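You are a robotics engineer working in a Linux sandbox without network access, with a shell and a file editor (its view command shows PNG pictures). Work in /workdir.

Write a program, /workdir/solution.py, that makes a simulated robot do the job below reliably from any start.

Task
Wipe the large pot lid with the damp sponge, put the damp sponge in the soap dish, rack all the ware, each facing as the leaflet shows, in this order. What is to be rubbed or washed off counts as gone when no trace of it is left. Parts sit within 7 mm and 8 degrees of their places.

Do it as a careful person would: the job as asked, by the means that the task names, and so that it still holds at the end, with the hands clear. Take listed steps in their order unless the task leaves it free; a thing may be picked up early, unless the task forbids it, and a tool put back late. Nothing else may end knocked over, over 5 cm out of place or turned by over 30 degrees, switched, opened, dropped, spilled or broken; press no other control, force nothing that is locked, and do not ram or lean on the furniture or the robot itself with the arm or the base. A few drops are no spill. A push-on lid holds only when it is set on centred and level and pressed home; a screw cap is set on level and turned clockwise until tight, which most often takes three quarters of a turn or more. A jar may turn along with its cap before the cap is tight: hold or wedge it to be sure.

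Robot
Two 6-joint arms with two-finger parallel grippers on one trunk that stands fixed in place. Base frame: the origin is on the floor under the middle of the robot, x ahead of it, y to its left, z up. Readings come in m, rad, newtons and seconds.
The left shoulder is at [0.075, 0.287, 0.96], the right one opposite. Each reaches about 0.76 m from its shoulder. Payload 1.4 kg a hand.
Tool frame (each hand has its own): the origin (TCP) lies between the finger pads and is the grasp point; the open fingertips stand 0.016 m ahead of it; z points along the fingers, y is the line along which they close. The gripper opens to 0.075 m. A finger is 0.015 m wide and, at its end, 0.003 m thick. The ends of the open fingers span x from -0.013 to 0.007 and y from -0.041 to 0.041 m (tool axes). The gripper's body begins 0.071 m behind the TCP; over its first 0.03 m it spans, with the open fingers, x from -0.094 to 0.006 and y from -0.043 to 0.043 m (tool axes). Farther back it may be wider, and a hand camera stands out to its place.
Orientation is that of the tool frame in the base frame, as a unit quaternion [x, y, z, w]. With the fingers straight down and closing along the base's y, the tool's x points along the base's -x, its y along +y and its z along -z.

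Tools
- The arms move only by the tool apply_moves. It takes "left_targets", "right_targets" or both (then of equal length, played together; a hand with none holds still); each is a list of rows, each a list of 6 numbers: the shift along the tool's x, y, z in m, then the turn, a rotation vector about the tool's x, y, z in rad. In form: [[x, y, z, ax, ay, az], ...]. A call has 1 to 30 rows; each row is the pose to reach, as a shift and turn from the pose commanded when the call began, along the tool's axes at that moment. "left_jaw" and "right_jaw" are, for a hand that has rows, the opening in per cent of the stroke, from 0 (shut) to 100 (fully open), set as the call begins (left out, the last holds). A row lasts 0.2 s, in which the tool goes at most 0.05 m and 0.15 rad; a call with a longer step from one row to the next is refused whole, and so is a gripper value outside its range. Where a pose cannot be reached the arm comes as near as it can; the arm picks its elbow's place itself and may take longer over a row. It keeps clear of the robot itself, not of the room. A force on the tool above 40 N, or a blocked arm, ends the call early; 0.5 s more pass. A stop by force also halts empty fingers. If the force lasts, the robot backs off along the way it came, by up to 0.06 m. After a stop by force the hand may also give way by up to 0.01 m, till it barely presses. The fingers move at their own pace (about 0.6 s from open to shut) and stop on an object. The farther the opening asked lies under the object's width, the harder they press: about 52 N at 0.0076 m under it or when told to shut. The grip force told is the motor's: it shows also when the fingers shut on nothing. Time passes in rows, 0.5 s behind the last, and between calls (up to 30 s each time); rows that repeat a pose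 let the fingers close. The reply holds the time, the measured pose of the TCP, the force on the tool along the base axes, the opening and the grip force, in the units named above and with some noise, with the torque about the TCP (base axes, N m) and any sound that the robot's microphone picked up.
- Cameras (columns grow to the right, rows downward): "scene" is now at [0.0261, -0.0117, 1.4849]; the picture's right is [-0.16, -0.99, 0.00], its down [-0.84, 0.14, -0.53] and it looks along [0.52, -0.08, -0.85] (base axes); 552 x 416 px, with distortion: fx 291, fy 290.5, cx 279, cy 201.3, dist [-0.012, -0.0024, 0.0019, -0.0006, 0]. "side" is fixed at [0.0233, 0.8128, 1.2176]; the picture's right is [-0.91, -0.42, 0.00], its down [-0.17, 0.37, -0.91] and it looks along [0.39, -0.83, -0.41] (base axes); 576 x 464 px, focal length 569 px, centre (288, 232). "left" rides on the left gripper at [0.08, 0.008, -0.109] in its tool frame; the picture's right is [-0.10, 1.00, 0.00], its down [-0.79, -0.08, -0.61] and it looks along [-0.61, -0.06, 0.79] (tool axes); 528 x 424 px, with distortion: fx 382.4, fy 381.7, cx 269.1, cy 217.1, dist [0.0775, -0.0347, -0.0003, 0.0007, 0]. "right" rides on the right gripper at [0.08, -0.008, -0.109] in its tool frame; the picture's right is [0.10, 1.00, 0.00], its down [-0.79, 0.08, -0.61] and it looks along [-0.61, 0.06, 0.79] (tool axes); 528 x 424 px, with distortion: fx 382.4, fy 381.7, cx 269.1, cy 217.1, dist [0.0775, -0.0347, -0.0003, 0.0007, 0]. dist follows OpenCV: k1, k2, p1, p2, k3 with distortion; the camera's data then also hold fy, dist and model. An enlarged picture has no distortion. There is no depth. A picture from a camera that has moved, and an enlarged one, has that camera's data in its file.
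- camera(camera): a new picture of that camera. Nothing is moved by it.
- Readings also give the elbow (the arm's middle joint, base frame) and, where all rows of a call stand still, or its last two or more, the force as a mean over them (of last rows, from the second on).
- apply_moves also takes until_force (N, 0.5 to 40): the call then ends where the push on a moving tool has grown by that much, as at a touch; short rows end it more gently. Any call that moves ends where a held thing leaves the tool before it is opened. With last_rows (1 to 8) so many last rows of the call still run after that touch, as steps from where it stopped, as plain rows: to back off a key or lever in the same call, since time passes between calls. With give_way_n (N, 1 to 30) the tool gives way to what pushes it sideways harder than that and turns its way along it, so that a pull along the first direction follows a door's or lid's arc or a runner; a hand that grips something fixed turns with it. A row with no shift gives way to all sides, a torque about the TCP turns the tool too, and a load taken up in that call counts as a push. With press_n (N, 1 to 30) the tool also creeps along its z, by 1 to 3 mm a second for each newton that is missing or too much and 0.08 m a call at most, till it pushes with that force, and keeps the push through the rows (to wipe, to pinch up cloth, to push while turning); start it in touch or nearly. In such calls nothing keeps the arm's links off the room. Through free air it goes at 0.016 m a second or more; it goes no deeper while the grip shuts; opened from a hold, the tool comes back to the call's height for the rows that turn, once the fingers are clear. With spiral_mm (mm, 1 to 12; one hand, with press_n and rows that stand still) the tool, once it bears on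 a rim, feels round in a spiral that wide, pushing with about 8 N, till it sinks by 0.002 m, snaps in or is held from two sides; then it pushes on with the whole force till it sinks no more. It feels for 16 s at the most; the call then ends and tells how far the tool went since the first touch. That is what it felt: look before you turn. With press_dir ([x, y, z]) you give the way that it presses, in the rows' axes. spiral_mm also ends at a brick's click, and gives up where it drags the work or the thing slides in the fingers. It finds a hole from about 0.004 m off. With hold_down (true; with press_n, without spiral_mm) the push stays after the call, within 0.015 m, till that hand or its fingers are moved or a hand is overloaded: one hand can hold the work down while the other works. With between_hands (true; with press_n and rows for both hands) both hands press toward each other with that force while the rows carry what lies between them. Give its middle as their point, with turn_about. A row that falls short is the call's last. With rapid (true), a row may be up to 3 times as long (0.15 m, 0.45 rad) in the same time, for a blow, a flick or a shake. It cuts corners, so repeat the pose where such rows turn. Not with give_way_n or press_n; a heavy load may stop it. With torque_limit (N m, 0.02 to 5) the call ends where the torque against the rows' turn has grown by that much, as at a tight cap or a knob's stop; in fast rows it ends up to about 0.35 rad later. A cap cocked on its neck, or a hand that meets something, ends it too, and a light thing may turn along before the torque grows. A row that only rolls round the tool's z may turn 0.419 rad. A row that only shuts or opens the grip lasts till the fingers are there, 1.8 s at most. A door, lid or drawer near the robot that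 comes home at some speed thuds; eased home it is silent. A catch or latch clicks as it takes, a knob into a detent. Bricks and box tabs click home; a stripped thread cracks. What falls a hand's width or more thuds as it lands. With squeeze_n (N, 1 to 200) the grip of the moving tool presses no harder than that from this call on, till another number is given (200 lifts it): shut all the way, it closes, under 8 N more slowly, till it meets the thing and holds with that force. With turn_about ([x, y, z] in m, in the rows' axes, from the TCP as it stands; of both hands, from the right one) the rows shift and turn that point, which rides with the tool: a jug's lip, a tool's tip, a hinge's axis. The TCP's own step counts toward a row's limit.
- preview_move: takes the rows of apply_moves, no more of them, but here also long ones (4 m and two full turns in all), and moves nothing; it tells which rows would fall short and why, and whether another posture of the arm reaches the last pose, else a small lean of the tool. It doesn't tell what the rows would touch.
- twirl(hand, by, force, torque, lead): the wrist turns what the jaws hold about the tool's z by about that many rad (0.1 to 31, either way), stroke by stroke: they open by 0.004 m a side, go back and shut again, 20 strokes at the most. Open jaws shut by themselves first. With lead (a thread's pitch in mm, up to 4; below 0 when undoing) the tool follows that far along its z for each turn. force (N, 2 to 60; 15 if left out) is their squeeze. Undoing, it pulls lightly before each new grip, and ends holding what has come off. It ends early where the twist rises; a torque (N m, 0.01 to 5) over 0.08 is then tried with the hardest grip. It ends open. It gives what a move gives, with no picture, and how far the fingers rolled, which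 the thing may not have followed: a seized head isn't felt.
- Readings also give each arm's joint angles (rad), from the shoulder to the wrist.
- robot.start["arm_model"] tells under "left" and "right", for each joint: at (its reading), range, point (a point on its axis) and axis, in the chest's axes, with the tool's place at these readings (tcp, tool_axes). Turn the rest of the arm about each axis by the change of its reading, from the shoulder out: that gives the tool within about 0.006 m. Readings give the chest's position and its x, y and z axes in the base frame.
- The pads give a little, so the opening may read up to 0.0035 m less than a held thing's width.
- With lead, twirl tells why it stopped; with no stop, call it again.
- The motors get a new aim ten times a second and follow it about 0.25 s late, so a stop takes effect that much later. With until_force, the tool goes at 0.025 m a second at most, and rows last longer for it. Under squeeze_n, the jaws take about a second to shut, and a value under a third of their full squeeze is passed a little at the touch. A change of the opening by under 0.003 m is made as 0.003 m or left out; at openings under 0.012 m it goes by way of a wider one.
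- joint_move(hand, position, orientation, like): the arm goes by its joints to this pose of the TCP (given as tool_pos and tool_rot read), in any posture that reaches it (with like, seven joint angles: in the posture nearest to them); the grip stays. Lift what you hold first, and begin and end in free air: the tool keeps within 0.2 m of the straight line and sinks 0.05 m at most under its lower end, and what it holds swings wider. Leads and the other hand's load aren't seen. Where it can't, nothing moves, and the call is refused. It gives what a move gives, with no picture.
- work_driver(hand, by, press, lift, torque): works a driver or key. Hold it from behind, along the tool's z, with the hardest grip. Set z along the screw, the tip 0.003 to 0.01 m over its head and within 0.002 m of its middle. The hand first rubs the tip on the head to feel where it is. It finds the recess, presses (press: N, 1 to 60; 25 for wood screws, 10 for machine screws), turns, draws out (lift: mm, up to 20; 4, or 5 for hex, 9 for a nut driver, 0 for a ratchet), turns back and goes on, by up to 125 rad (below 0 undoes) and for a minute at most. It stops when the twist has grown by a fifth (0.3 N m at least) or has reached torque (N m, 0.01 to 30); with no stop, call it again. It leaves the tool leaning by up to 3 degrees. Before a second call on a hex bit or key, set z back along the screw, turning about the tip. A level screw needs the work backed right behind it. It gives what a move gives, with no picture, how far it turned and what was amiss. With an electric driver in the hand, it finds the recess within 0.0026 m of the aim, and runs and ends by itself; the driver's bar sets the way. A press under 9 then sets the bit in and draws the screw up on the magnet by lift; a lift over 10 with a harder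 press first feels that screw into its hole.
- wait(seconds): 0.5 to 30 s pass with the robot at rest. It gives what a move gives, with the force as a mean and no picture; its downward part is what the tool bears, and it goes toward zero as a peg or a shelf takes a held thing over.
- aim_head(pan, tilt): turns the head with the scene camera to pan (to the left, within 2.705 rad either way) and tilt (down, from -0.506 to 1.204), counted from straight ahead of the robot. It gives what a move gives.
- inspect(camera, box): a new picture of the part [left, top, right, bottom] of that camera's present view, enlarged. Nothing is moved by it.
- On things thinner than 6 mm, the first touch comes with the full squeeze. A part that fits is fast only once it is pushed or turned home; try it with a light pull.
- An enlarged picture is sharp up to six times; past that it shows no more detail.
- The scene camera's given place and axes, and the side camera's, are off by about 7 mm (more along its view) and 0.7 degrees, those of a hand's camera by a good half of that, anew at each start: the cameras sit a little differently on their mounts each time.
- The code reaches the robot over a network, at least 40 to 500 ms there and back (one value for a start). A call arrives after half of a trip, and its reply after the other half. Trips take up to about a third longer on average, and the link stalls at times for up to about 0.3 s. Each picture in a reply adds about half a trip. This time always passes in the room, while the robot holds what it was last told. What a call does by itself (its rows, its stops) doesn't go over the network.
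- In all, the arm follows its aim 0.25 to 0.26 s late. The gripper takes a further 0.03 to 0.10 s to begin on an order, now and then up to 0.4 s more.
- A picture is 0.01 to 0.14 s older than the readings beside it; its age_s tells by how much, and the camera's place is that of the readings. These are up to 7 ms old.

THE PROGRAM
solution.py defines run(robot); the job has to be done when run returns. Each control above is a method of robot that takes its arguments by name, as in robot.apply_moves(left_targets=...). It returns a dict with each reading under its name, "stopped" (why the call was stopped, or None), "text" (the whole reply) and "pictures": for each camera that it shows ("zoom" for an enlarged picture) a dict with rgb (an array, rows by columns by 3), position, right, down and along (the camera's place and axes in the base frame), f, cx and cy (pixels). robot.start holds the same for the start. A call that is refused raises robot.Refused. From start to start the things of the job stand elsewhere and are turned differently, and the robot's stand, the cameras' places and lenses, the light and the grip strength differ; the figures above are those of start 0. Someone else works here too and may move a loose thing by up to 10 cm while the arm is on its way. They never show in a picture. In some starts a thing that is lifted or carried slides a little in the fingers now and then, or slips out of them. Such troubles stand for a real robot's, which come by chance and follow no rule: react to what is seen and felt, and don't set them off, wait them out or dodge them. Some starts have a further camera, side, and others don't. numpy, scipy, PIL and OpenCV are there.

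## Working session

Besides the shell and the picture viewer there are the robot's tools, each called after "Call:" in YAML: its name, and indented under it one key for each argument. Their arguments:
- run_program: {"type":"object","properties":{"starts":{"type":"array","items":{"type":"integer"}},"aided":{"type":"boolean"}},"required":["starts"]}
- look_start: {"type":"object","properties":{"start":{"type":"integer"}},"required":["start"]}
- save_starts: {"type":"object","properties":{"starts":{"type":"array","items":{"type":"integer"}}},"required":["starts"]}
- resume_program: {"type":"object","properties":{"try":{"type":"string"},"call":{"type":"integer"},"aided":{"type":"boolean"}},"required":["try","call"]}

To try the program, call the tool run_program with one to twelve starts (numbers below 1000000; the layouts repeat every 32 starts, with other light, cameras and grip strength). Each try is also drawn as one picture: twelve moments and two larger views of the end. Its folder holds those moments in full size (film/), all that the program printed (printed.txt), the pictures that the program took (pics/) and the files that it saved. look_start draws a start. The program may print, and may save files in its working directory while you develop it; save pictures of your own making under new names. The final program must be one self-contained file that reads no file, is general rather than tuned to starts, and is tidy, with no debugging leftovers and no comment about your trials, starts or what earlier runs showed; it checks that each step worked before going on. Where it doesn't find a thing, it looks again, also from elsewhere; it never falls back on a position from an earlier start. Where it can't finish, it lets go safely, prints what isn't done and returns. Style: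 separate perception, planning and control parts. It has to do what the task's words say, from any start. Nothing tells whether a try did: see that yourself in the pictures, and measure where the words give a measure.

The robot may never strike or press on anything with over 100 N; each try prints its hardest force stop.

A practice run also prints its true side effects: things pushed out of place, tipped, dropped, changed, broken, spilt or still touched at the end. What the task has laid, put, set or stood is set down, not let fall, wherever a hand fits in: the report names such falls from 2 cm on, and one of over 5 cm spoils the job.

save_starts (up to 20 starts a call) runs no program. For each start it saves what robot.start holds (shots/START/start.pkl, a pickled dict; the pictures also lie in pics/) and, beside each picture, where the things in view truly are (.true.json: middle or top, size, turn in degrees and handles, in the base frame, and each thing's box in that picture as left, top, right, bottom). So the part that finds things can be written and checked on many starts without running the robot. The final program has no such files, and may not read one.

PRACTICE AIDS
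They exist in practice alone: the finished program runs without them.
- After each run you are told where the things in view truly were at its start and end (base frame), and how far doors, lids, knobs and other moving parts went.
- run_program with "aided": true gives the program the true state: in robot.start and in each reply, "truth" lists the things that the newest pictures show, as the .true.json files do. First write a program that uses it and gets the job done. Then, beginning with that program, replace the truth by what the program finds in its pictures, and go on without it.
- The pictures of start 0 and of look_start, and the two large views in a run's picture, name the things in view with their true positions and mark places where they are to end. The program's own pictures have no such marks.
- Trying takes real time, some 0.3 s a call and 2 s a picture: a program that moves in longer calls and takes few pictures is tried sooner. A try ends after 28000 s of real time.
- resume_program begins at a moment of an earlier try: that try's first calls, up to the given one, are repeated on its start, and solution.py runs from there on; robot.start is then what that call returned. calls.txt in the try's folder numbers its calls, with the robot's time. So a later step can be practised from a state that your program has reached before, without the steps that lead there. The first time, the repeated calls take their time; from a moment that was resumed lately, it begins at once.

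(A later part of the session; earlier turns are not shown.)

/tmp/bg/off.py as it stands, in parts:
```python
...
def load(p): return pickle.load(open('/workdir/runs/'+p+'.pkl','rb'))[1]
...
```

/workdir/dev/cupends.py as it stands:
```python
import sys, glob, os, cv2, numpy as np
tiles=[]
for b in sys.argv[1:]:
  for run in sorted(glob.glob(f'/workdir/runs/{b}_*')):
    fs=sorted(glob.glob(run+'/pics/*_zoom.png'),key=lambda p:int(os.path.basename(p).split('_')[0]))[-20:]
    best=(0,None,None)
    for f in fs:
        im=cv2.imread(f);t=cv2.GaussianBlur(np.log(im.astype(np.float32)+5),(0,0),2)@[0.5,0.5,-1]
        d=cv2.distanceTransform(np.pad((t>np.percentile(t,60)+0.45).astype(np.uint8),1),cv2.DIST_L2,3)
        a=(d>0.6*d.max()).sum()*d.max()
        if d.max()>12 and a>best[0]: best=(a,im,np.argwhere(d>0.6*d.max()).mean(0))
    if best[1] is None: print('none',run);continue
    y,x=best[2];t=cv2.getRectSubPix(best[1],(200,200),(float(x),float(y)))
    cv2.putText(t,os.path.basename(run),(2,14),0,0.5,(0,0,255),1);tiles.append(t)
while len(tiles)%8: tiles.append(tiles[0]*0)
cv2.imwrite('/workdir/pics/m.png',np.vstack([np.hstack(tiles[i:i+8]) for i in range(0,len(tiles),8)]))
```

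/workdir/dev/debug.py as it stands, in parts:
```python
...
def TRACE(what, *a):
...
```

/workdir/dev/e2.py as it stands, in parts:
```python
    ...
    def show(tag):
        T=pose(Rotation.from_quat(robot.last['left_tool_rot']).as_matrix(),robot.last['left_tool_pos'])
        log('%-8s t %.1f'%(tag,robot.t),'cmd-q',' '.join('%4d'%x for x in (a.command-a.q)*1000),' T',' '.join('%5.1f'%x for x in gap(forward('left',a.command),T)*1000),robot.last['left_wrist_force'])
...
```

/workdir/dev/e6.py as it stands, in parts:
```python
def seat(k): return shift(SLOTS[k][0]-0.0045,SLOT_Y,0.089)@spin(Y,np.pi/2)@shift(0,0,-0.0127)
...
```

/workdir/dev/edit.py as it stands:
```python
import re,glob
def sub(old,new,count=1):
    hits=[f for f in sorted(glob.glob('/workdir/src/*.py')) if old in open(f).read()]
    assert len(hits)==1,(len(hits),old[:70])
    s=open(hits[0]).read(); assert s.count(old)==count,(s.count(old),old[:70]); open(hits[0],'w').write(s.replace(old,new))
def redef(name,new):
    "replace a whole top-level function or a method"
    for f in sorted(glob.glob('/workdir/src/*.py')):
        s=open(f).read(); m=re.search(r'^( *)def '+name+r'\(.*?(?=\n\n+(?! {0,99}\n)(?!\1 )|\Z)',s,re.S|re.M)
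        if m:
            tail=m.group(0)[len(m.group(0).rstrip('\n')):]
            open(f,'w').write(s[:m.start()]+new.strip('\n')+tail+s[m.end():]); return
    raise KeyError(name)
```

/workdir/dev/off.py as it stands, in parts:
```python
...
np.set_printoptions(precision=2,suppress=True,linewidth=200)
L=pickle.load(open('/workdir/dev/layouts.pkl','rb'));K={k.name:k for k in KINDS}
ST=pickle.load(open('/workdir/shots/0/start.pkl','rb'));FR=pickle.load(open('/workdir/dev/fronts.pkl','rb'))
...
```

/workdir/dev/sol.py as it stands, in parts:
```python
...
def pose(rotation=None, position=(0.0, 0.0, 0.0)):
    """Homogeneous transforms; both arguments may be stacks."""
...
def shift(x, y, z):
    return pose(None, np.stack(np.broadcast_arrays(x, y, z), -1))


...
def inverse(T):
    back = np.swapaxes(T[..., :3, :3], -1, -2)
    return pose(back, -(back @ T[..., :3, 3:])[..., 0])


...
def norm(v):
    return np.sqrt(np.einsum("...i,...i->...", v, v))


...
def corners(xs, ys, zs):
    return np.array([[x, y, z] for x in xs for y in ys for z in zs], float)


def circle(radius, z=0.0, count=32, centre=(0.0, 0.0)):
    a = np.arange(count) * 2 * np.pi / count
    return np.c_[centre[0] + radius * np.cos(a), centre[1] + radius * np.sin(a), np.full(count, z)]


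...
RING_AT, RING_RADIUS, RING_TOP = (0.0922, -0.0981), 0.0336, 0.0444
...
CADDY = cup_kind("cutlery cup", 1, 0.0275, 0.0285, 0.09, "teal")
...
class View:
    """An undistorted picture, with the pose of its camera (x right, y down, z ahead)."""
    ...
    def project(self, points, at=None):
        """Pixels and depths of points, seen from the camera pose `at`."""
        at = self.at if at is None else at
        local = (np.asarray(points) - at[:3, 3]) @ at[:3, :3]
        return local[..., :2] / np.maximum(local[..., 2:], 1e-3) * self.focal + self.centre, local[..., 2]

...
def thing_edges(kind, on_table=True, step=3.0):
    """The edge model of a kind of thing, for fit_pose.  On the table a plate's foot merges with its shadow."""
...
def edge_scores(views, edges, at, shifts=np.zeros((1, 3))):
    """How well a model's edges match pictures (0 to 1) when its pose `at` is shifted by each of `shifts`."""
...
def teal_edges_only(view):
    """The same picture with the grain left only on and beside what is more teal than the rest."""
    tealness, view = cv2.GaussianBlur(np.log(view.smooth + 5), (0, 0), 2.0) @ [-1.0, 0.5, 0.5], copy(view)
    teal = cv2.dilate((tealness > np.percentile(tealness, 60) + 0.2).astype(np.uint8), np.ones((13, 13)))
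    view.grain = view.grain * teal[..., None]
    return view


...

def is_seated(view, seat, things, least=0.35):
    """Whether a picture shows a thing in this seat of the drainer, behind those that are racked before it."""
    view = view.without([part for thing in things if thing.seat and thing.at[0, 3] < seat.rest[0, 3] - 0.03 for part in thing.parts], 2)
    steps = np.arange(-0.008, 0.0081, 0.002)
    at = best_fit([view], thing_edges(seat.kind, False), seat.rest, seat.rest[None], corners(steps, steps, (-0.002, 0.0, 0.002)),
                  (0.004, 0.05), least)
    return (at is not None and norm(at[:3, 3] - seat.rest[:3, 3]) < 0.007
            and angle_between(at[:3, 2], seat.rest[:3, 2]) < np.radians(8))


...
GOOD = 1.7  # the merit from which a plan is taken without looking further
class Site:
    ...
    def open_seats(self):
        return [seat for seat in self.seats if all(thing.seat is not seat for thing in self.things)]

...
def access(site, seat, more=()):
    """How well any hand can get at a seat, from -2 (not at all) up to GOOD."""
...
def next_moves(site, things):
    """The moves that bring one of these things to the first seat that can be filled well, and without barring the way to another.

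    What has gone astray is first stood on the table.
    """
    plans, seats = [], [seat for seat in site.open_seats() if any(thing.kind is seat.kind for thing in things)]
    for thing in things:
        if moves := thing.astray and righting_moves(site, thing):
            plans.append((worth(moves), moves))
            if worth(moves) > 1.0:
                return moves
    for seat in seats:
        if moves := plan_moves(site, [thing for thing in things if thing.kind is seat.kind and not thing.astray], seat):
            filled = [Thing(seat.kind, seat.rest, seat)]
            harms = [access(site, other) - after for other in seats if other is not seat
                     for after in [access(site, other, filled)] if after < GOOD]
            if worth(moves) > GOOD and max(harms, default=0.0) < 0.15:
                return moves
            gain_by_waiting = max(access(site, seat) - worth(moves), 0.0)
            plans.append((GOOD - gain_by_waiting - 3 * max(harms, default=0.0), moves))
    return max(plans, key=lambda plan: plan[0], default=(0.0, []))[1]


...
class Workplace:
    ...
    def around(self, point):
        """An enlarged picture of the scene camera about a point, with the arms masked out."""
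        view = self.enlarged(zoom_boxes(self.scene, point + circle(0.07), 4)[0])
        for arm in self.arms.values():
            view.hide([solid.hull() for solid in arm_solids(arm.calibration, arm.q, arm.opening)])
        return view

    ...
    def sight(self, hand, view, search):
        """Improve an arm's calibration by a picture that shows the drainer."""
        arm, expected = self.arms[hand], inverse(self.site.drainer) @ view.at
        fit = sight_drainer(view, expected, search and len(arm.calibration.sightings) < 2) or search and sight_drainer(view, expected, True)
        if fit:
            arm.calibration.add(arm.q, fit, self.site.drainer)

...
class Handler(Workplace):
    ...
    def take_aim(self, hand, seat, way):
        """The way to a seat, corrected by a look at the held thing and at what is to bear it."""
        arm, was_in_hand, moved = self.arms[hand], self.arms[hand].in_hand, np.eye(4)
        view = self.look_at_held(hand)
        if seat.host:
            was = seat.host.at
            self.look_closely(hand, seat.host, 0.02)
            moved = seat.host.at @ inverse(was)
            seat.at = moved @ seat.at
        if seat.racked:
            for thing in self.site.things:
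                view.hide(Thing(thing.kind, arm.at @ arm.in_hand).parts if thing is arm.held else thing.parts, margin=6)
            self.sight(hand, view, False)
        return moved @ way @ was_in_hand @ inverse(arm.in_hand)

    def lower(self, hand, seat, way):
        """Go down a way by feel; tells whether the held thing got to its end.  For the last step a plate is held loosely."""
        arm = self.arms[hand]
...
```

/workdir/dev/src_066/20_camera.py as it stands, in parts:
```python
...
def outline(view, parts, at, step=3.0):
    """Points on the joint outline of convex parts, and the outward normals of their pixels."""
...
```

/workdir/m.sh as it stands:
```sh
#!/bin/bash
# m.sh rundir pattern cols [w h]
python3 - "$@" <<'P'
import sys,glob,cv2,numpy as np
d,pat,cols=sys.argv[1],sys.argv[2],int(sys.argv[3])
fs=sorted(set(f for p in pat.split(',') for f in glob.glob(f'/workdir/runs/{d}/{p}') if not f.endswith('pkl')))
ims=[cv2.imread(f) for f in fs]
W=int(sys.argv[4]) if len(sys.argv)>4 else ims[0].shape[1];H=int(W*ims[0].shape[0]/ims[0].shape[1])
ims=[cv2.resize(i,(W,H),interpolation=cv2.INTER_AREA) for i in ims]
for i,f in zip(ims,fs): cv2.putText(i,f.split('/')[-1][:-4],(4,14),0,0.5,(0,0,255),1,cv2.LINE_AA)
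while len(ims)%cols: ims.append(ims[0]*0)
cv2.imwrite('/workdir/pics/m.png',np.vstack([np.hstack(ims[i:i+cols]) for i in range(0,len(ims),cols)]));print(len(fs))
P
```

```bash
cd /workdir; ls runs/066_start202/pics | grep png | awk -F_ '$1>=645 && $1<=690' | tr '\n' ' '; ./m.sh 066_start202 'pics/65[4-9]*.png,pics/66[0-5]*.png' 4 400; python3 dev/lids.py 066; cp pics/m.png pics/drop202.png; python3 dev/cupends.py 066
```

```text
646_zoom.png 647_zoom.png 648_zoom.png 649_zoom.png 650_zoom.png 651_zoom.png 653_zoom.png 654_zoom.png 655_zoom.png 656_zoom.png 657_zoom.png 658_zoom.png 659_zoom.png 660_zoom.png 661_zoom.png 663_left.png 665_left.png 667_left.png 670_right.png 672_right.png 674_right.png 678_right.png 683_right.png 10
```

View /workdir/pics/drop202.png

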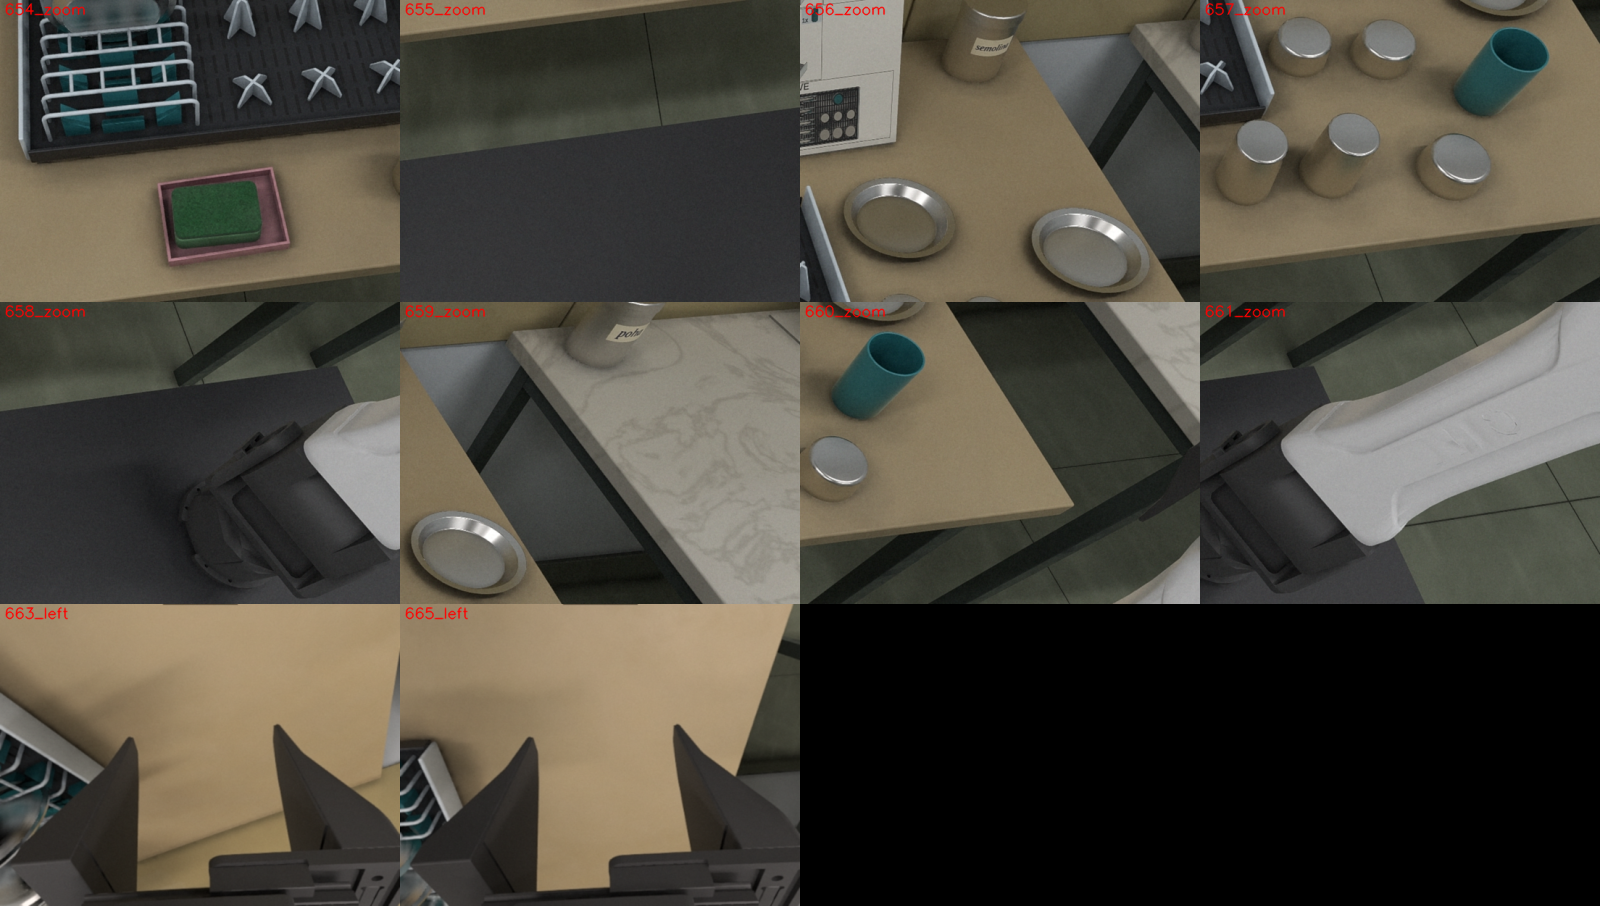

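View /workdir/pics/lids.png

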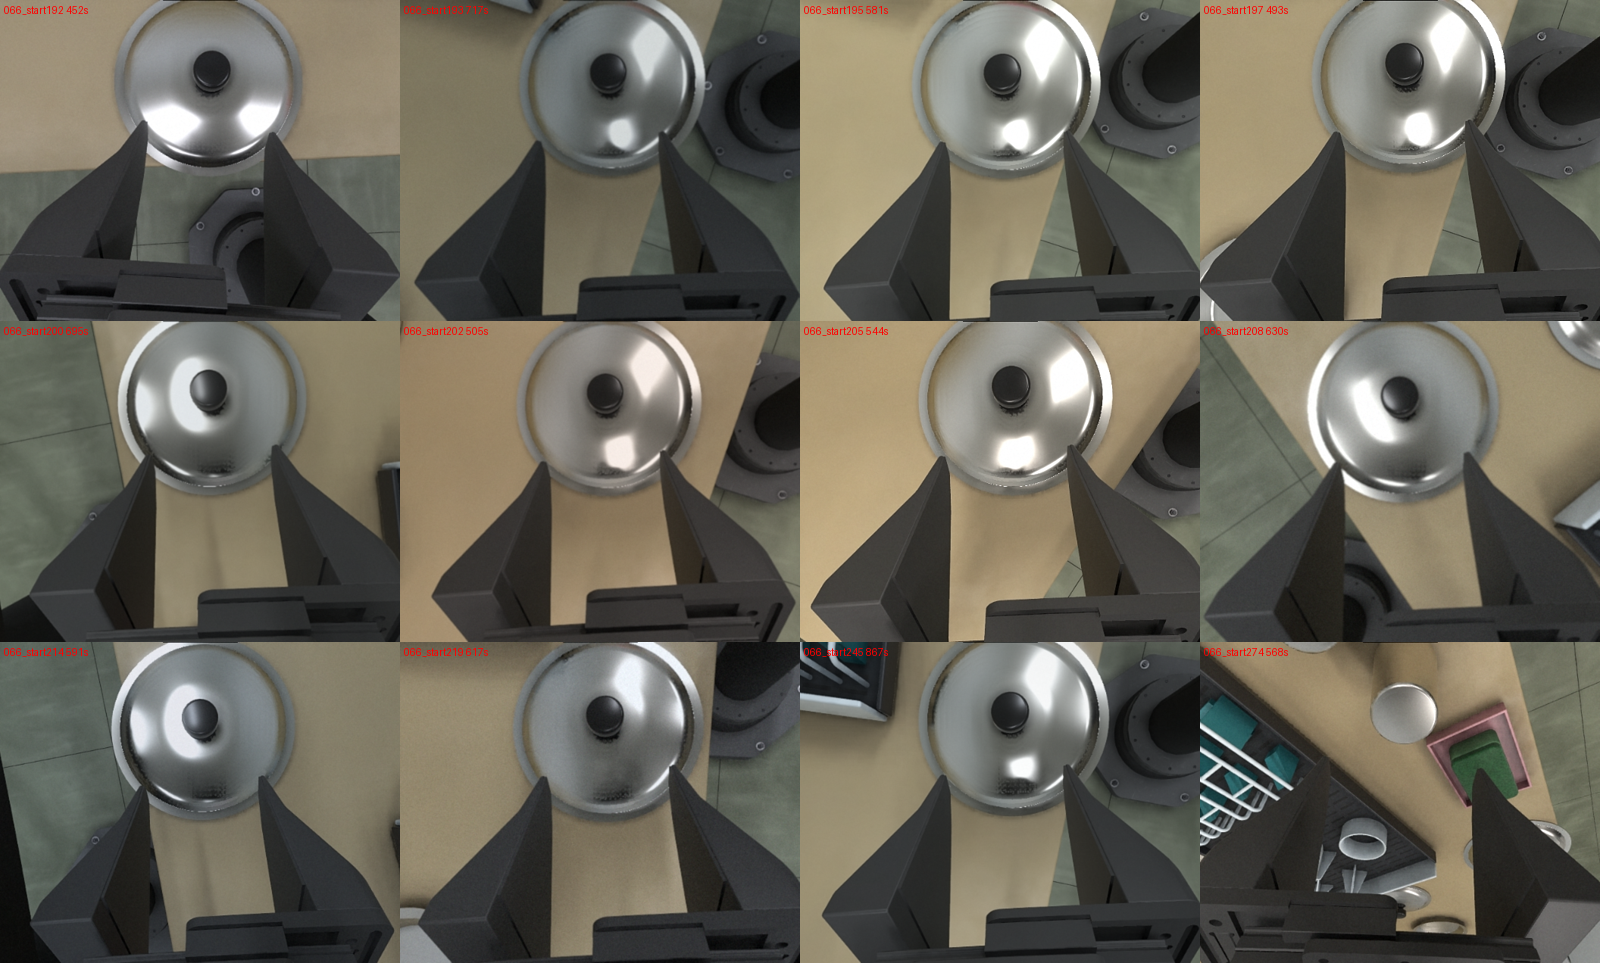

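View /workdir/pics/m.png

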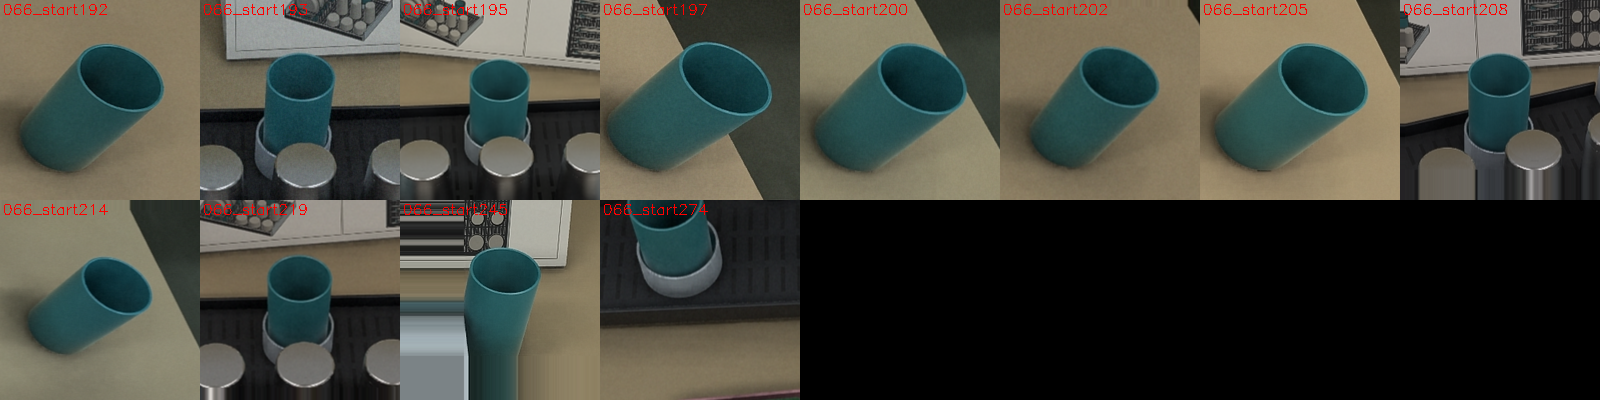

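```bash
cd /workdir; sed -n 1,200p dev/debug.py | cut -c1-260; cat dev/pull18.py; grep -n "def edge_scores" -A22 src/*.py | cut -d- -f2-; grep -n "class Planner" -A14 src/50_planning.py; cat build.sh
```

```text
import pickle, os, sys, time, traceback, types
np.set_printoptions(precision=1, suppress=True, linewidth=200)
LOG = open('log.txt', 'a'); W = [None]; T0 = time.time(); NPIC = [0]; VERBOSE = [False]
def log(*a):
    print(' '.join(str(x) for x in a)[:400], file=LOG, flush=True)
class Spy:
    def __init__(s, robot, n=0):
        s.r, s.n, s.start, s.Refused, s.t = robot, n, robot.start, robot.Refused, 0
    def __getattr__(s, k):
        if k.startswith('__'): raise AttributeError(k)
        f = getattr(s.r, k)
        def g(**kw):
            s.n += 1
            try: r = f(**kw)
            except s.Refused as e: log('  call', s.n, k, 'REFUSED', e); raise
            s.last = r; s.t = r.get('t', s.t)
            extra = [l[-130:] for l in r['text'].split('\n') if not l.startswith(('t:', 'left_', 'right_', 'chest', 'head', 'left joints allow', 'right joints allow', 'stops so far', 'stopped in row'))]
            if k not in ('camera', 'inspect') and (r.get('stopped') or extra): log('  call', s.n, k, 't', s.t, (r.get('stopped') or '')[:75], extra)
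            return r
        return g
def save(w, name):
    r = w.robot; w.robot = None; o = w.orderly; w.orderly = o and packed(o)
    for a in w.arms.values(): a.robot = None
    pickle.dump((r.n, w), open(name + '.pkl', 'wb')); log('SAVED', name, 'call', r.n, 't', r.t, 'wall %.0f' % (time.time() - T0))
    w.robot = r; w.orderly = o
    for a in w.arms.values(): a.robot = r
def resume(robot, path):
    n, w = pickle.load(open('/workdir/runs/' + path + '.pkl', 'rb'))
    w.robot = Spy(robot, n); W[0] = w; w.orderly = getattr(w, 'orderly', None) and unpacked(w.orderly)
    for a in w.arms.values(): a.robot = w.robot
    return w
_m = types.ModuleType('solx'); sys.modules['solx'] = _m
for _k, _v in list(globals().items()):
    if isinstance(_v, type) and _v.__module__ == __name__: _v.__module__ = 'solx'; setattr(_m, _k, _v)
def _kind(name): return next(k for k in KINDS if k.name == name)
_kind.__module__ = 'solx'; _m._kind = _kind
Kind.__reduce__ = lambda s: (_kind, (s.name,))
Kind.__repr__ = lambda s: s.name
def picture(im, name):
    NPIC[0] += 1; cv2.imwrite('d%03d_%s.jpg' % (NPIC[0], name.replace(' ', '')), im, [1, 92]); return 'd%03d' % NPIC[0]
def drawn(view, models, colours=None):
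    im = view.rgb[:, :, ::-1].copy()
    for k, (edges, at) in enumerate(models):
        at = inverse(at) @ view.at; _, p, n = edges(view, at)
        for u in view.project(p[::2], at)[0]: cv2.circle(im, (int(u[0] * 16), int(u[1] * 16)), 10, colours[k] if colours else (0, 0, 255), -1, cv2.LINE_AA, 4)
    return im
def draw(view, things, name): return picture(drawn(view, [(thing_edges(t.kind), t.at) for t in things]), name)
def packed(v): return dict(jpg=cv2.imencode('.jpg', v.rgb, [1, 95])[1], hidden=cv2.imencode('.png', v.hidden)[1], focal=v.focal, centre=v.centre, at=v.at)
def unpacked(d):
    v = View.__new__(View); v.rgb = cv2.imdecode(d['jpg'], 1); v.hidden = cv2.imdecode(d['hidden'], 0); v.focal, v.centre, v.at = d['focal'], d['centre'], d['at']
    v.height, v.width = v.hidden.shape; v.told = v.at; v.smooth = cv2.GaussianBlur(v.rgb.astype(np.float32), (0, 0), 0.7); return v
def snap(w, p, name, size=0.13, cams=('side', 'scene')):
    ims = []
    for c in cams:
        if c == 'side' and not getattr(w, 'side', 0): continue
        if c in HANDS: ims.append(w.robot.camera(camera=c)['pictures'][c]['rgb']); continue
        v = w.scene if c == 'scene' else w.side
        u, z = v.project(np.array(p)); h = size * v.focal[0] / z
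        b = [max(0, u[0] - h), max(0, u[1] - .8 * h), min(v.width, u[0] + h), min(v.height, u[1] + .8 * h)]
        ims.append(w.robot.inspect(camera=c, box=[int(x) for x in b])['pictures']['zoom']['rgb'])
    picture(np.hstack([cv2.resize(i[:, :, ::-1], (500, 400), interpolation=cv2.INTER_AREA) for i in ims]), name)
def lean_of(g): return round(float(np.degrees(angle_between(g[:3, 2], -Z))))
def TRACE(what, *a):
    w = W[0]; now = 't %.0f c%d w%.0f p%.0f' % (w.robot.t, w.robot.n, time.time() - T0, time.process_time())
    if what == 'fit':
        vs, edges, guess, at, score = a; kind = next(c.cell_contents for c in edges.__closure__ if isinstance(c.cell_contents, Kind)); why = sys._getframe(2).f_code.co_name[-4:]
        ims = [drawn(v, [(edges, guess), (edges, at)], [(255, 128, 0), (0, 0, 255)]) for v in vs]
        if why == 'ated': u = np.clip(vs[0].project(guess[:3, 3])[0].astype(int) - 150, 0, None); ims = [ims[0][u[1]:u[1] + 300, u[0]:u[0] + 300]]
        name = picture(np.hstack([i[:416] for i in ims]), why + kind.name)
        if why != 'ated': pickle.dump(dict(views=[packed(v) for v in vs], kind=kind.name, guess=guess, at=at, score=score), open('%s_%s%s.pkl' % (name, why, kind.name.replace(' ', '')), 'wb'))
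        log('   fit', why, kind.name, '%.2f' % score, gap(at, guess) * 1000, name)
    elif what == 'survey':
        v, seated = a; things = w.site.things
        log('survey', 'seated' if seated else 'NOT SEATED', len(things), 'MISSING' * (len(things) < 14), draw(v, things, 'survey'), 'drainer', (w.site.drainer[:2, 3] - w.site.middle[:2]) * 1000, '%.1f' % np.degrees(heading(w.site.drainer)), now)
        pickle.dump(dict(view=packed(v), drainer=w.site.drainer, things=[(t.kind.name, t.at, bool(t.seat)) for t in things]), open('d%03d_survey.pkl' % NPIC[0], 'wb'))
        old = getattr(w, 'was', [])
        for t in things:
            if not t.seat and not any(k is t.kind and norm(p - t.at[:3, 3]) < 0.006 for k, p in old): log('   at', t.kind.name, t.at[:3, 3] * 1000, round(np.degrees(heading(t.at))))
        w.was = [(t.kind, t.at[:3, 3].copy()) for t in things]
    elif what == 'clean': log('  clean?', len(a[1]), np.percentile(a[1], (20, 50, 80)) * 100 if len(a[1]) else '', 'gloss %.3f' % a[2], picture(a[0].rgb[:, :, ::-1], 'clean'), now)
    elif what == 'move': m = a[0]; log('MOVE', m.hand, m.thing.kind.name, m.thing.at[:3, 3] * 1000, 'to', m.seat.at[:3, 3] * 1000, 'merit %.2f' % m.merit, 'lean', lean_of(m.grasp), now)
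    elif what == 'wipe': p = a[0]; log('WIPE', p.wiper, '%.2f' % p.merit, p.at[:3, 3] * 1000, round(np.degrees(heading(p.at))), 'lean', lean_of(p.hold), now); save(w, 'c%d' % w.robot.n)
    elif what == 'trouble': log('TROUBLE', a[0], now, '>'.join(f.name for f in traceback.extract_tb(a[0].__traceback__)[1:])); picture(np.hstack([cv2.resize(w.robot.camera(camera=c)['pictures'][c]['rgb'][:, :, ::-1], (530, 420)) for c in ('left', 'scene', 'rig
    elif what == 'seen': pass
    elif what == 'dragged': log('    dragged', a[0].force, gap(a[0].at, a[1]) * 1000, a[0].at[:3, 3] * 1000)
    elif what == 'drawn': log('  drawn', a[0].force, gap(a[0].at, a[0].calibration.tool(a[0].aim)) * 1000); snap(w, a[0].at[:3, 3], what, 0.07, ('side', 'scene', a[0].hand))
    elif what == 'stray':
        v, kind, changed, score, at, found = a
        if at is None: log('  STRAY none', kind.name, now); return
        log('  STRAY', kind.name, '%.2f' % score, 'plain %.2f' % edge_scores([v], thing_edges(kind), found.at)[0] if found else '', at[:3, 3] * 1000, at[:3, 2] * 100, now)
    elif what == 'pull': log('PULL', a[0], now)
    elif what == 'checkpoint': save(w, 'c%d' % w.robot.n)
    elif what == 'sighted':
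        arm, v, fit = a; log('   sighted', *(('%.2f' % fit.share, fit.count, gap(w.site.drainer @ fit.at, v.at) * 1000) if fit else ()))
    else:
        arm, t = a[:2]; log('  ' + what, t.kind.name, 'open %.1f' % (arm.opening * 1000), 'F', arm.force, 'miss', gap(arm.at, arm.calibration.tool(arm.aim)) * 1000, ['%.1f' % (1000 * x) for x in a[2:]], now)
        if what == 'in' and a[2] > 0.008 or VERBOSE[0] and t.kind in LIDS and what in ('in', 'out'): snap(w, arm.at[:3, 3], what, 0.14, ('side', 'scene', arm.hand))
def begin(robot):
    w = W[0] = Job(Spy(robot)); w.side = 0
    if 'side' in robot.start['pictures']: w.side = View(robot.start['pictures']['side']); w.side.at = shift(0, 0, -TABLE_HEIGHT) @ w.side.told
    return w
def guarded(w, f):
    try: f()
    except Exception: log('CRASH'); [log(l) for l in traceback.format_exc().split('\n')]; print(traceback.format_exc()[-600:])
    if w.site.drainer is not None: snap(w, w.site.drainer[:3, 3] + [0, 0, 0.05], 'end', 0.27)
    undone = w.left_undone(); log('END', undone, 't', w.robot.t, 'wall %.0f' % (time.time() - T0)); print('undone:', undone)
def run(robot):
    w = begin(robot); site = w.site
    def rel(what):
        r = inverse(site.the(DISH).at) @ site.the(SPONGE).at; log('REL', what, r[:2, 3] * 1000, '%.1f' % np.degrees(np.arcsin(r[1, 0])), 'dish', site.the(DISH).at[:2, 3] * 1000, round(np.degrees(heading(site.the(DISH).at))), 'room %.0f' % (1000 * room_after(site, Shove(0, 0), site.the(DISH))), 'drainer', gap(site.drainer, site.home) * 1000)
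    def part():
        w.attempt(w.get_ready, 3) and w.attempt(w.put_sponge_away, 4); rel('first')
        first = copy(site.the(DISH)); w.attempt(lambda: w.draw_drainer_near(first), 6); rel('drawn')
        for _ in range(2):
            more = room_after(site, Shove(0, 0), first) + 0.018
            if more > 0.006 and not in_the_way(site, Shove(0.12, more)):
                w.shove_drainer(Shove(0.12, more)); w.survey(); rel('more')
    guarded(w, part)
src/30_things.py:29:def edge_scores(views, edges, at, shifts=np.zeros((1, 3))):
30-    """How well a model's edges match pictures (0 to 1) when its pose `at` is shifted by each of `shifts`."""
31-    sums, count = np.zeros(len(shifts)), 0
32-    for view in views:
33-        _, points, normals = edges(view, inverse(at) @ view.at)
34-        if len(points) >= 20:
35-            pick = np.linspace(0, len(points) - 1, min(len(points), 90)).astype(int)
36-            (nx, ny), points = normals[pick].T, carried(at, points[pick])
37-            grain = np.vstack([view.sample(view.grain, view.project(points + shifts[k:k + 5000, None])[0])
38-                               for k in range(0, len(shifts), 5000)])
39-            sums, count = sums + grain[..., 0] @ (nx * nx - ny * ny) + grain[..., 1] @ (2 * nx * ny), count + len(pick)
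40-    return sums / max(count, 1)
41-
42-
43-def tints(view):
44-    """Masks of the colours that things have, judged against the colour of the table."""
45-    tone = np.log(cv2.GaussianBlur(view.smooth, (0, 0), 1.5) + 5)
46-    warm = (tone[..., 0] - tone[..., 2] > 0.2) & (tone[..., 0] > np.percentile(tone[..., 0], 50))
47-    red, green, blue = (tone - np.median(tone[warm], axis=0)).transpose(2, 0, 1)
48-    masks = {"any": np.ones_like(warm), "black": np.maximum(red + 0.4, blue) < -0.6,
49-             "steel": (blue - red > 0.17) & (green - red < 0.35) & (green - red > -0.03),
50-             "green": (green - red > 0.4) & (green - blue > 0.0), "teal": (blue - red > 0.9) & (green - red > 0.55)}
51-    return masks | {"pink or green": masks["green"] | (red - green > 0.08) & (blue - green > 0.12)}
45:class Planner:
46-    """Reach, clearance and routes for one arm among given solids; mishaps are tool poses at which something failed."""
47-
48-    def __init__(self, calibration, solids, mishaps=()):
49-        self.calibration, self.solids, self.mishaps = calibration, solids, mishaps
50-        self.random = np.random.default_rng(0)
51-
52-    def ease(self, T):
53-        """How far tool poses lie within the arm's limits (rad; below zero is out of reach)."""
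54-        q, spare = self.calibration.joints(T)
55-        bend = np.sign(spare) * np.sqrt(15.0 * np.abs(spare)) - 0.2
56-        wrist = np.pi / 2 - 0.12 - np.abs(q[..., 4] - np.pi / 2)
57-        return np.minimum(np.minimum(q - LIMITS[:, 0], LIMITS[:, 1] - q).min(-1) - 0.02, np.minimum(bend, wrist))
58-
59-    def room_at(self, q, body, far=FAR):
#!/bin/bash
# build.sh [experiment.py] : joins src/*.py into solution.py; with an experiment the TRACE lines stay in
cd /workdir; cat src/*.py | grep -v '^ *TRACE(' > dev/sol.py; cp dev/sol.py solution.py
if [ -n "$1" ]; then cat src/*.py dev/debug.py "$1" > solution.py; fi
python3 -m py_compile solution.py
```

```bash
cd /workdir/dev; export OMP_NUM_THREADS=1; python3 - <<'P'
from edit import *
sub('''def is_seated(view, seat, things, least=0.35):''','''def sight_offset(view, at):
    """The shift, across the line of sight, by which the cutlery cup is seen to hang off this pose; zero if it does not show."""
    steps = np.arange(-0.014, 0.0141, 0.0007)
    shifts = corners(steps, steps, (0.0,)) @ view.at[:3, :3].T
    scores = edge_scores([teal_edges_only(view)], thing_edges(CADDY, False), at, shifts) - 8 * norm(shifts)
    TRACE("offset", view, at, shifts[scores.argmax()], scores.max())
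    return shifts[scores.argmax()] * (scores.max() > 0.35)


def is_seated(view, seat, things, least=0.35):''')
sub('''            self.sight(hand, view, False)
        return moved''','''            self.sight(hand, view, False)
        if seat.ridge == RING_TOP:
            at = arm.at @ arm.in_hand
            moved = pose(None, -sight_offset(self.around(at[:3, 3]), at))
        return moved''')
sub('''            harms = [access(site, other) - after for other in seats if other is not seat
                     for after in [access(site, other, filled)] if after < GOOD]''','''            harms = [access(untried, other) - after for other in seats if other is not seat
                     for after in [access(untried, other, filled)] if after < GOOD]''')
sub('''    plans, seats = [], [seat for seat in site.open_seats() if any(thing.kind is seat.kind for thing in things)]
''','''    plans, seats = [], [seat for seat in site.open_seats() if any(thing.kind is seat.kind for thing in things)]
    untried = copy(site)
    untried.mishaps = []
''')
P
cd /workdir; ./build.sh; cat > dev/offcup.py <<'P'
import sys,glob,pickle; sys.path.insert(0,'/workdir/dev')
from sol import *
np.set_printoptions(precision=1,suppress=True)
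def unpacked(d):
    v = View.__new__(View); v.rgb = cv2.imdecode(d['jpg'], 1); v.hidden = cv2.imdecode(d['hidden'], 0); v.focal, v.centre, v.at = d['focal'], d['centre'], d['at']
    v.height, v.width = v.hidden.shape; v.told = v.at; v.smooth = cv2.GaussianBlur(v.rgb.astype(np.float32), (0, 0), 0.7); return v
fs=sorted(glob.glob('/workdir/runs/*/d*_heldcutlerycup.pkl')); print(len(fs)); ims=[]
for f in fs[::-1][::max(1,len(fs)//40)][:40]:
    d=pickle.load(open(f,'rb')); vs=[unpacked(v) for v in d['views']]
    if len(vs)<2: continue
    v=vs[1]; at=d['at'] if d['score']>0.3 else d['guess']
    steps = np.arange(-0.014, 0.0141, 0.0007); loc=corners(steps, steps, (0.0,)); shifts = loc @ v.at[:3, :3].T
    e=thing_edges(CADDY, False); sc = edge_scores([teal_edges_only(v)], e, at, shifts) - 8 * norm(shifts); k=sc.argmax()
    im=v.rgb[:,:,::-1].copy()
    for a,c in ((at,(255,128,0)),(pose(None,shifts[k])@at,(0,0,255))):
        cam=inverse(a)@v.at; _,p,n=e(v,cam)
        for u in v.project(p[::3],cam)[0]: cv2.circle(im,(int(u[0]),int(u[1])),1,c,-1)
    u=v.project((at@shift(0,0,0.04))[:3,3])[0].astype(int); im=cv2.copyMakeBorder(im,300,300,300,300,0)[u[1]+200:u[1]+400,u[0]+200:u[0]+400].copy()
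    cv2.putText(im,'%s %.2f n%d'%(loc[k,:2]*1000,sc[k],len(p)),(2,12),0,0.42,(0,255,255),1); cv2.putText(im,f.split('/')[-2],(2,194),0,0.4,(0,255,255),1); ims.append(im)
while len(ims)%8: ims.append(ims[0]*0)
cv2.imwrite('/workdir/pics/m.png',np.vstack([np.hstack(ims[i:i+8]) for i in range(0,len(ims),8)]))
P
time python3 dev/offcup.py; python3 -c "
import json,glob
f=sorted(glob.glob('/workdir/shots/21/pics/*scene*.true.json') or glob.glob('/workdir/shots/*/pics/*scene*.true.json'))[0]; d=json.load(open(f)); print(str(d)[:1500])"
```

```text
159
real	0m1.495s
user	0m1.272s
sys	0m0.134s
Traceback (most recent call last):
  File "<string>", line 3, in <module>
    f=sorted(glob.glob('/workdir/shots/21/pics/*scene*.true.json') or glob.glob('/workdir/shots/*/pics/*scene*.true.json'))[0]; d=json.load(open(f)); print(str(d)[:1500])
      ~~~~~~~~~~~~~~~~~~~~~~~~~~~~~~~~~~~~~~~~~~~~~~~~~~~~~~~~~~~~~~~~~~~~~~~~~~~~~~~~~~~~~~~~~~~~~~~~~~~~~~~~~~~~~~~~~~~~~^^^
IndexError: list index out of range
```

View /workdir/pics/m.png

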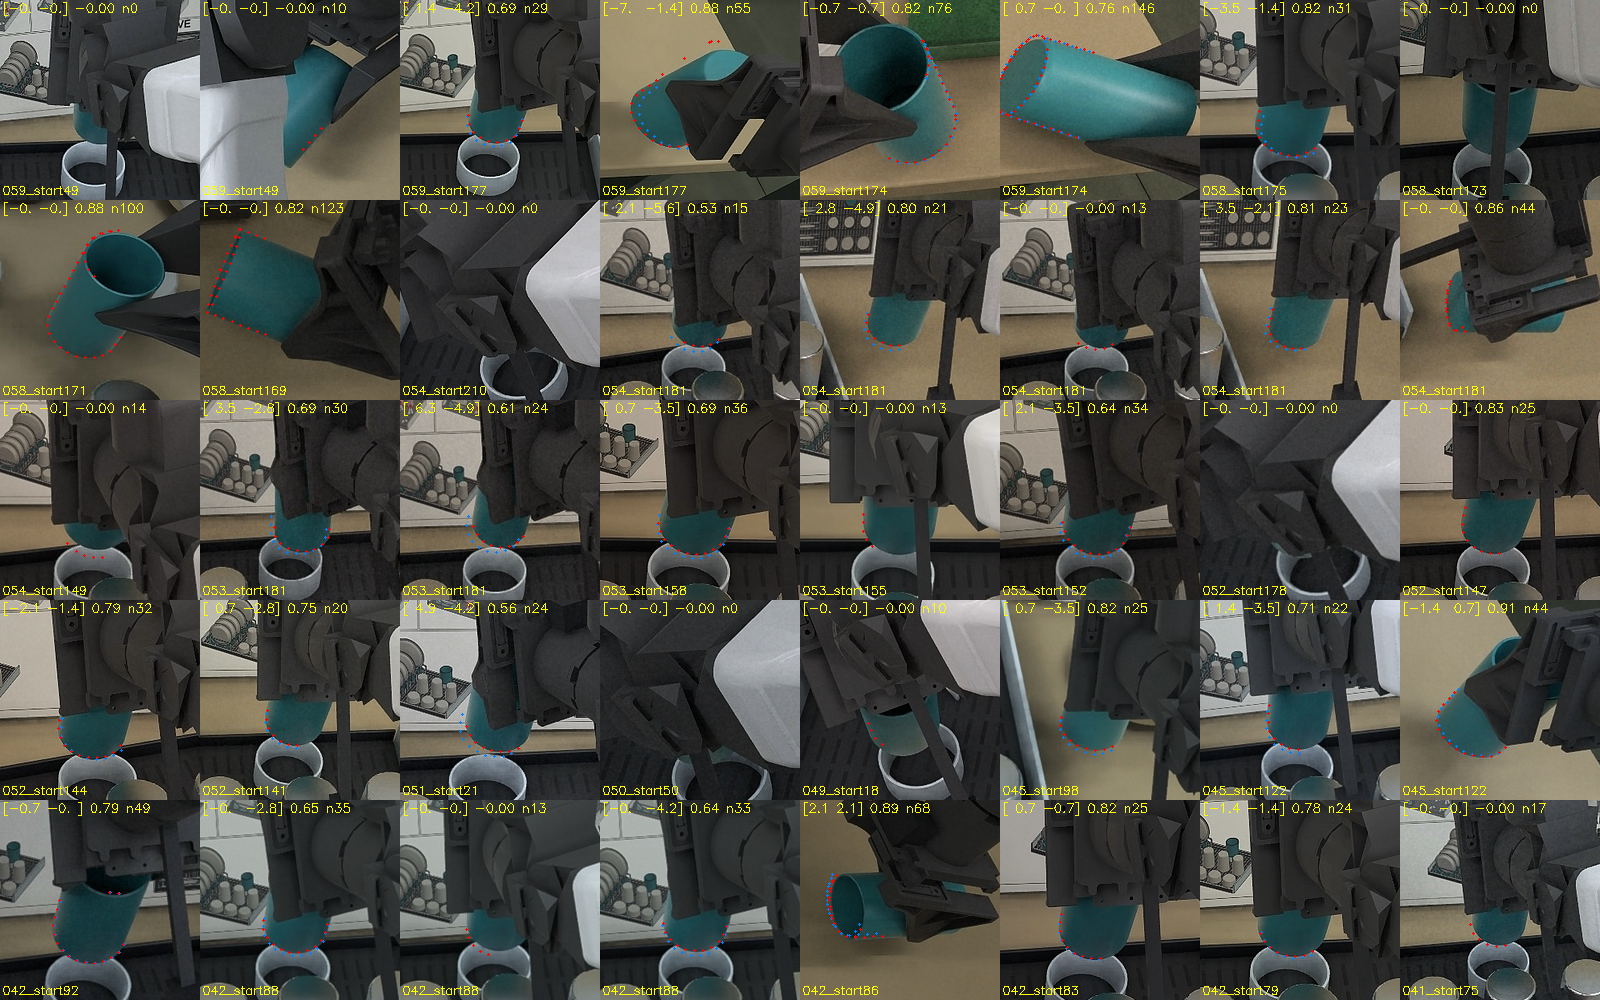

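```bash
cd /workdir; export OMP_NUM_THREADS=1; grep -n "def grain" -B1 -A12 src/20_camera.py | cut -d- -f2-; grep -n "def thing_edges" -A22 src/30_things.py | cut -d- -f2-; grep -n "^def outline" -A22 src/20_camera.py | cut -d- -f2-; find shots start0 -name '*scene*true.json' | head -1 | xargs cat | head -c 1200
cd dev; python3 - <<'P'
from edit import *
redef('sight_offset','''def foot_edges(view, at):
    """The outline of the cutlery cup's foot, which shows below the hand that holds it."""
    points, normals = outline(view, CADDY.parts, at)
    low = points[:, 2] < 0.02
    return view.smooth, points[low], normals[low]


def sight_offset(view, at):
    """The shift, across the line of sight, by which the cutlery cup's foot is seen to be off this pose; zero if it is hidden."""
    steps = np.arange(-0.014, 0.0141, 0.0007)
    shifts = corners(steps, steps, (0.0,)) @ view.at[:3, :3].T
    scores = edge_scores([teal_edges_only(view)], foot_edges, at, shifts) - 8 * norm(shifts)
    TRACE("offset", view, at, shifts[scores.argmax()], scores.max())
    return shifts[scores.argmax()] * (scores.max() > 0.5)
''')
P
cd ..; ./build.sh; sed -i 's/e=thing_edges(CADDY, False)/e=foot_edges/; s/fs\[::-1\]\[::max(1,len(fs)\/\/40)\]\[:40\]/fs[::-1][::3][:54]/; s/len(ims)%8/len(ims)%9/; s/ims\[i:i+8\]) for i in range(0,len(ims),8)/ims[i:i+9]) for i in range(0,len(ims),9)/' dev/offcup.py; python3 dev/offcup.py
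```

```text
    @cached_property
82:    def grain(self):
        """The direction of the edge at each pixel, as (cos, sin) of twice its angle; short where it is faint."""
        tone = np.log(self.smooth + 15)
        dx, dy = cv2.Sobel(tone, -1, 1, 0, scale=0.125), cv2.Sobel(tone, -1, 0, 1, scale=0.125)
        xx, xy, yy = (dx * dx).sum(2), (dx * dy).sum(2), (dy * dy).sum(2)
        grain = np.dstack([xx - yy, 2 * xy]) / (xx + yy + 0.02 ** 2)[..., None]
        return cv2.GaussianBlur(grain, (0, 0), 1.0) * (self.hidden == 0)[..., None]

    def looked_up(self, mask, pixels):
        index = np.clip(np.round(pixels).astype(int), 0, [self.width - 1, self.height - 1])
        return mask[index[..., 1], index[..., 0]] > 0


17:def thing_edges(kind, on_table=True, step=3.0):
    """The edge model of a kind of thing, for fit_pose.  On the table a plate's foot merges with its shadow."""
    def edges(view, at):
        found = [outline(view, kind.parts[:1] if kind is PLATE and on_table else kind.parts, at, step), inner_edges(view, kind, at, step)]
        if kind.tint == "black" and at[2, 3] > 0:
            found.append(outline(view, kind.parts[-1:], at, step / 2))
        points, normals = (np.vstack(column) for column in zip(*found))
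        keep = ~view.looked_up(view.hidden, view.project(points, at)[0])
        return view.smooth, points[keep], normals[keep]
    return edges


def edge_scores(views, edges, at, shifts=np.zeros((1, 3))):
    """How well a model's edges match pictures (0 to 1) when its pose `at` is shifted by each of `shifts`."""
    sums, count = np.zeros(len(shifts)), 0
    for view in views:
        _, points, normals = edges(view, inverse(at) @ view.at)
        if len(points) >= 20:
            pick = np.linspace(0, len(points) - 1, min(len(points), 90)).astype(int)
            (nx, ny), points = normals[pick].T, carried(at, points[pick])
            grain = np.vstack([view.sample(view.grain, view.project(points + shifts[k:k + 5000, None])[0])
                               for k in range(0, len(shifts), 5000)])
            sums, count = sums + grain[..., 0] @ (nx * nx - ny * ny) + grain[..., 1] @ (2 * nx * ny), count + len(pick)
146:def outline(view, parts, at, step=3.0):
    """Points on the joint outline of convex parts, and the outward normals of their pixels."""
    loops = []
    for part in parts:
        pixels, depth = view.project(part, at)
        if depth.min() > 0.02:
            loops.append(part[cv2.convexHull(pixels.astype(np.float32), returnPoints=False)[:, 0]])
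    points, normals = along_loops(view, loops, at, step)
    pixels, covered = view.project(points, at)[0], view.mask(parts, at)
    keep = ~view.looked_up(covered, pixels + 1.5 * normals) & ~view.looked_up(covered, pixels + 2.5 * normals)
    return points[keep], normals[keep]


def strongest_edges(view, image, pixels, normals, reach, least):
    """Offsets (pixels) along the normals to the nearest strong edge, and which were found.

    In a grey image only steps from bright to dark count; in a colour image any step does.
    """
    steps = np.arange(-reach - 1, reach + 1.01, 0.5)
    profiles = view.sample(image, pixels[:, None] + steps[:, None] * normals[:, None])
    slope = profiles[:, :-2] - profiles[:, 2:]
    slope, steps = norm(slope) if slope.ndim == 3 else slope, steps[1:-1]
    peak = np.zeros_like(slope)
159
```

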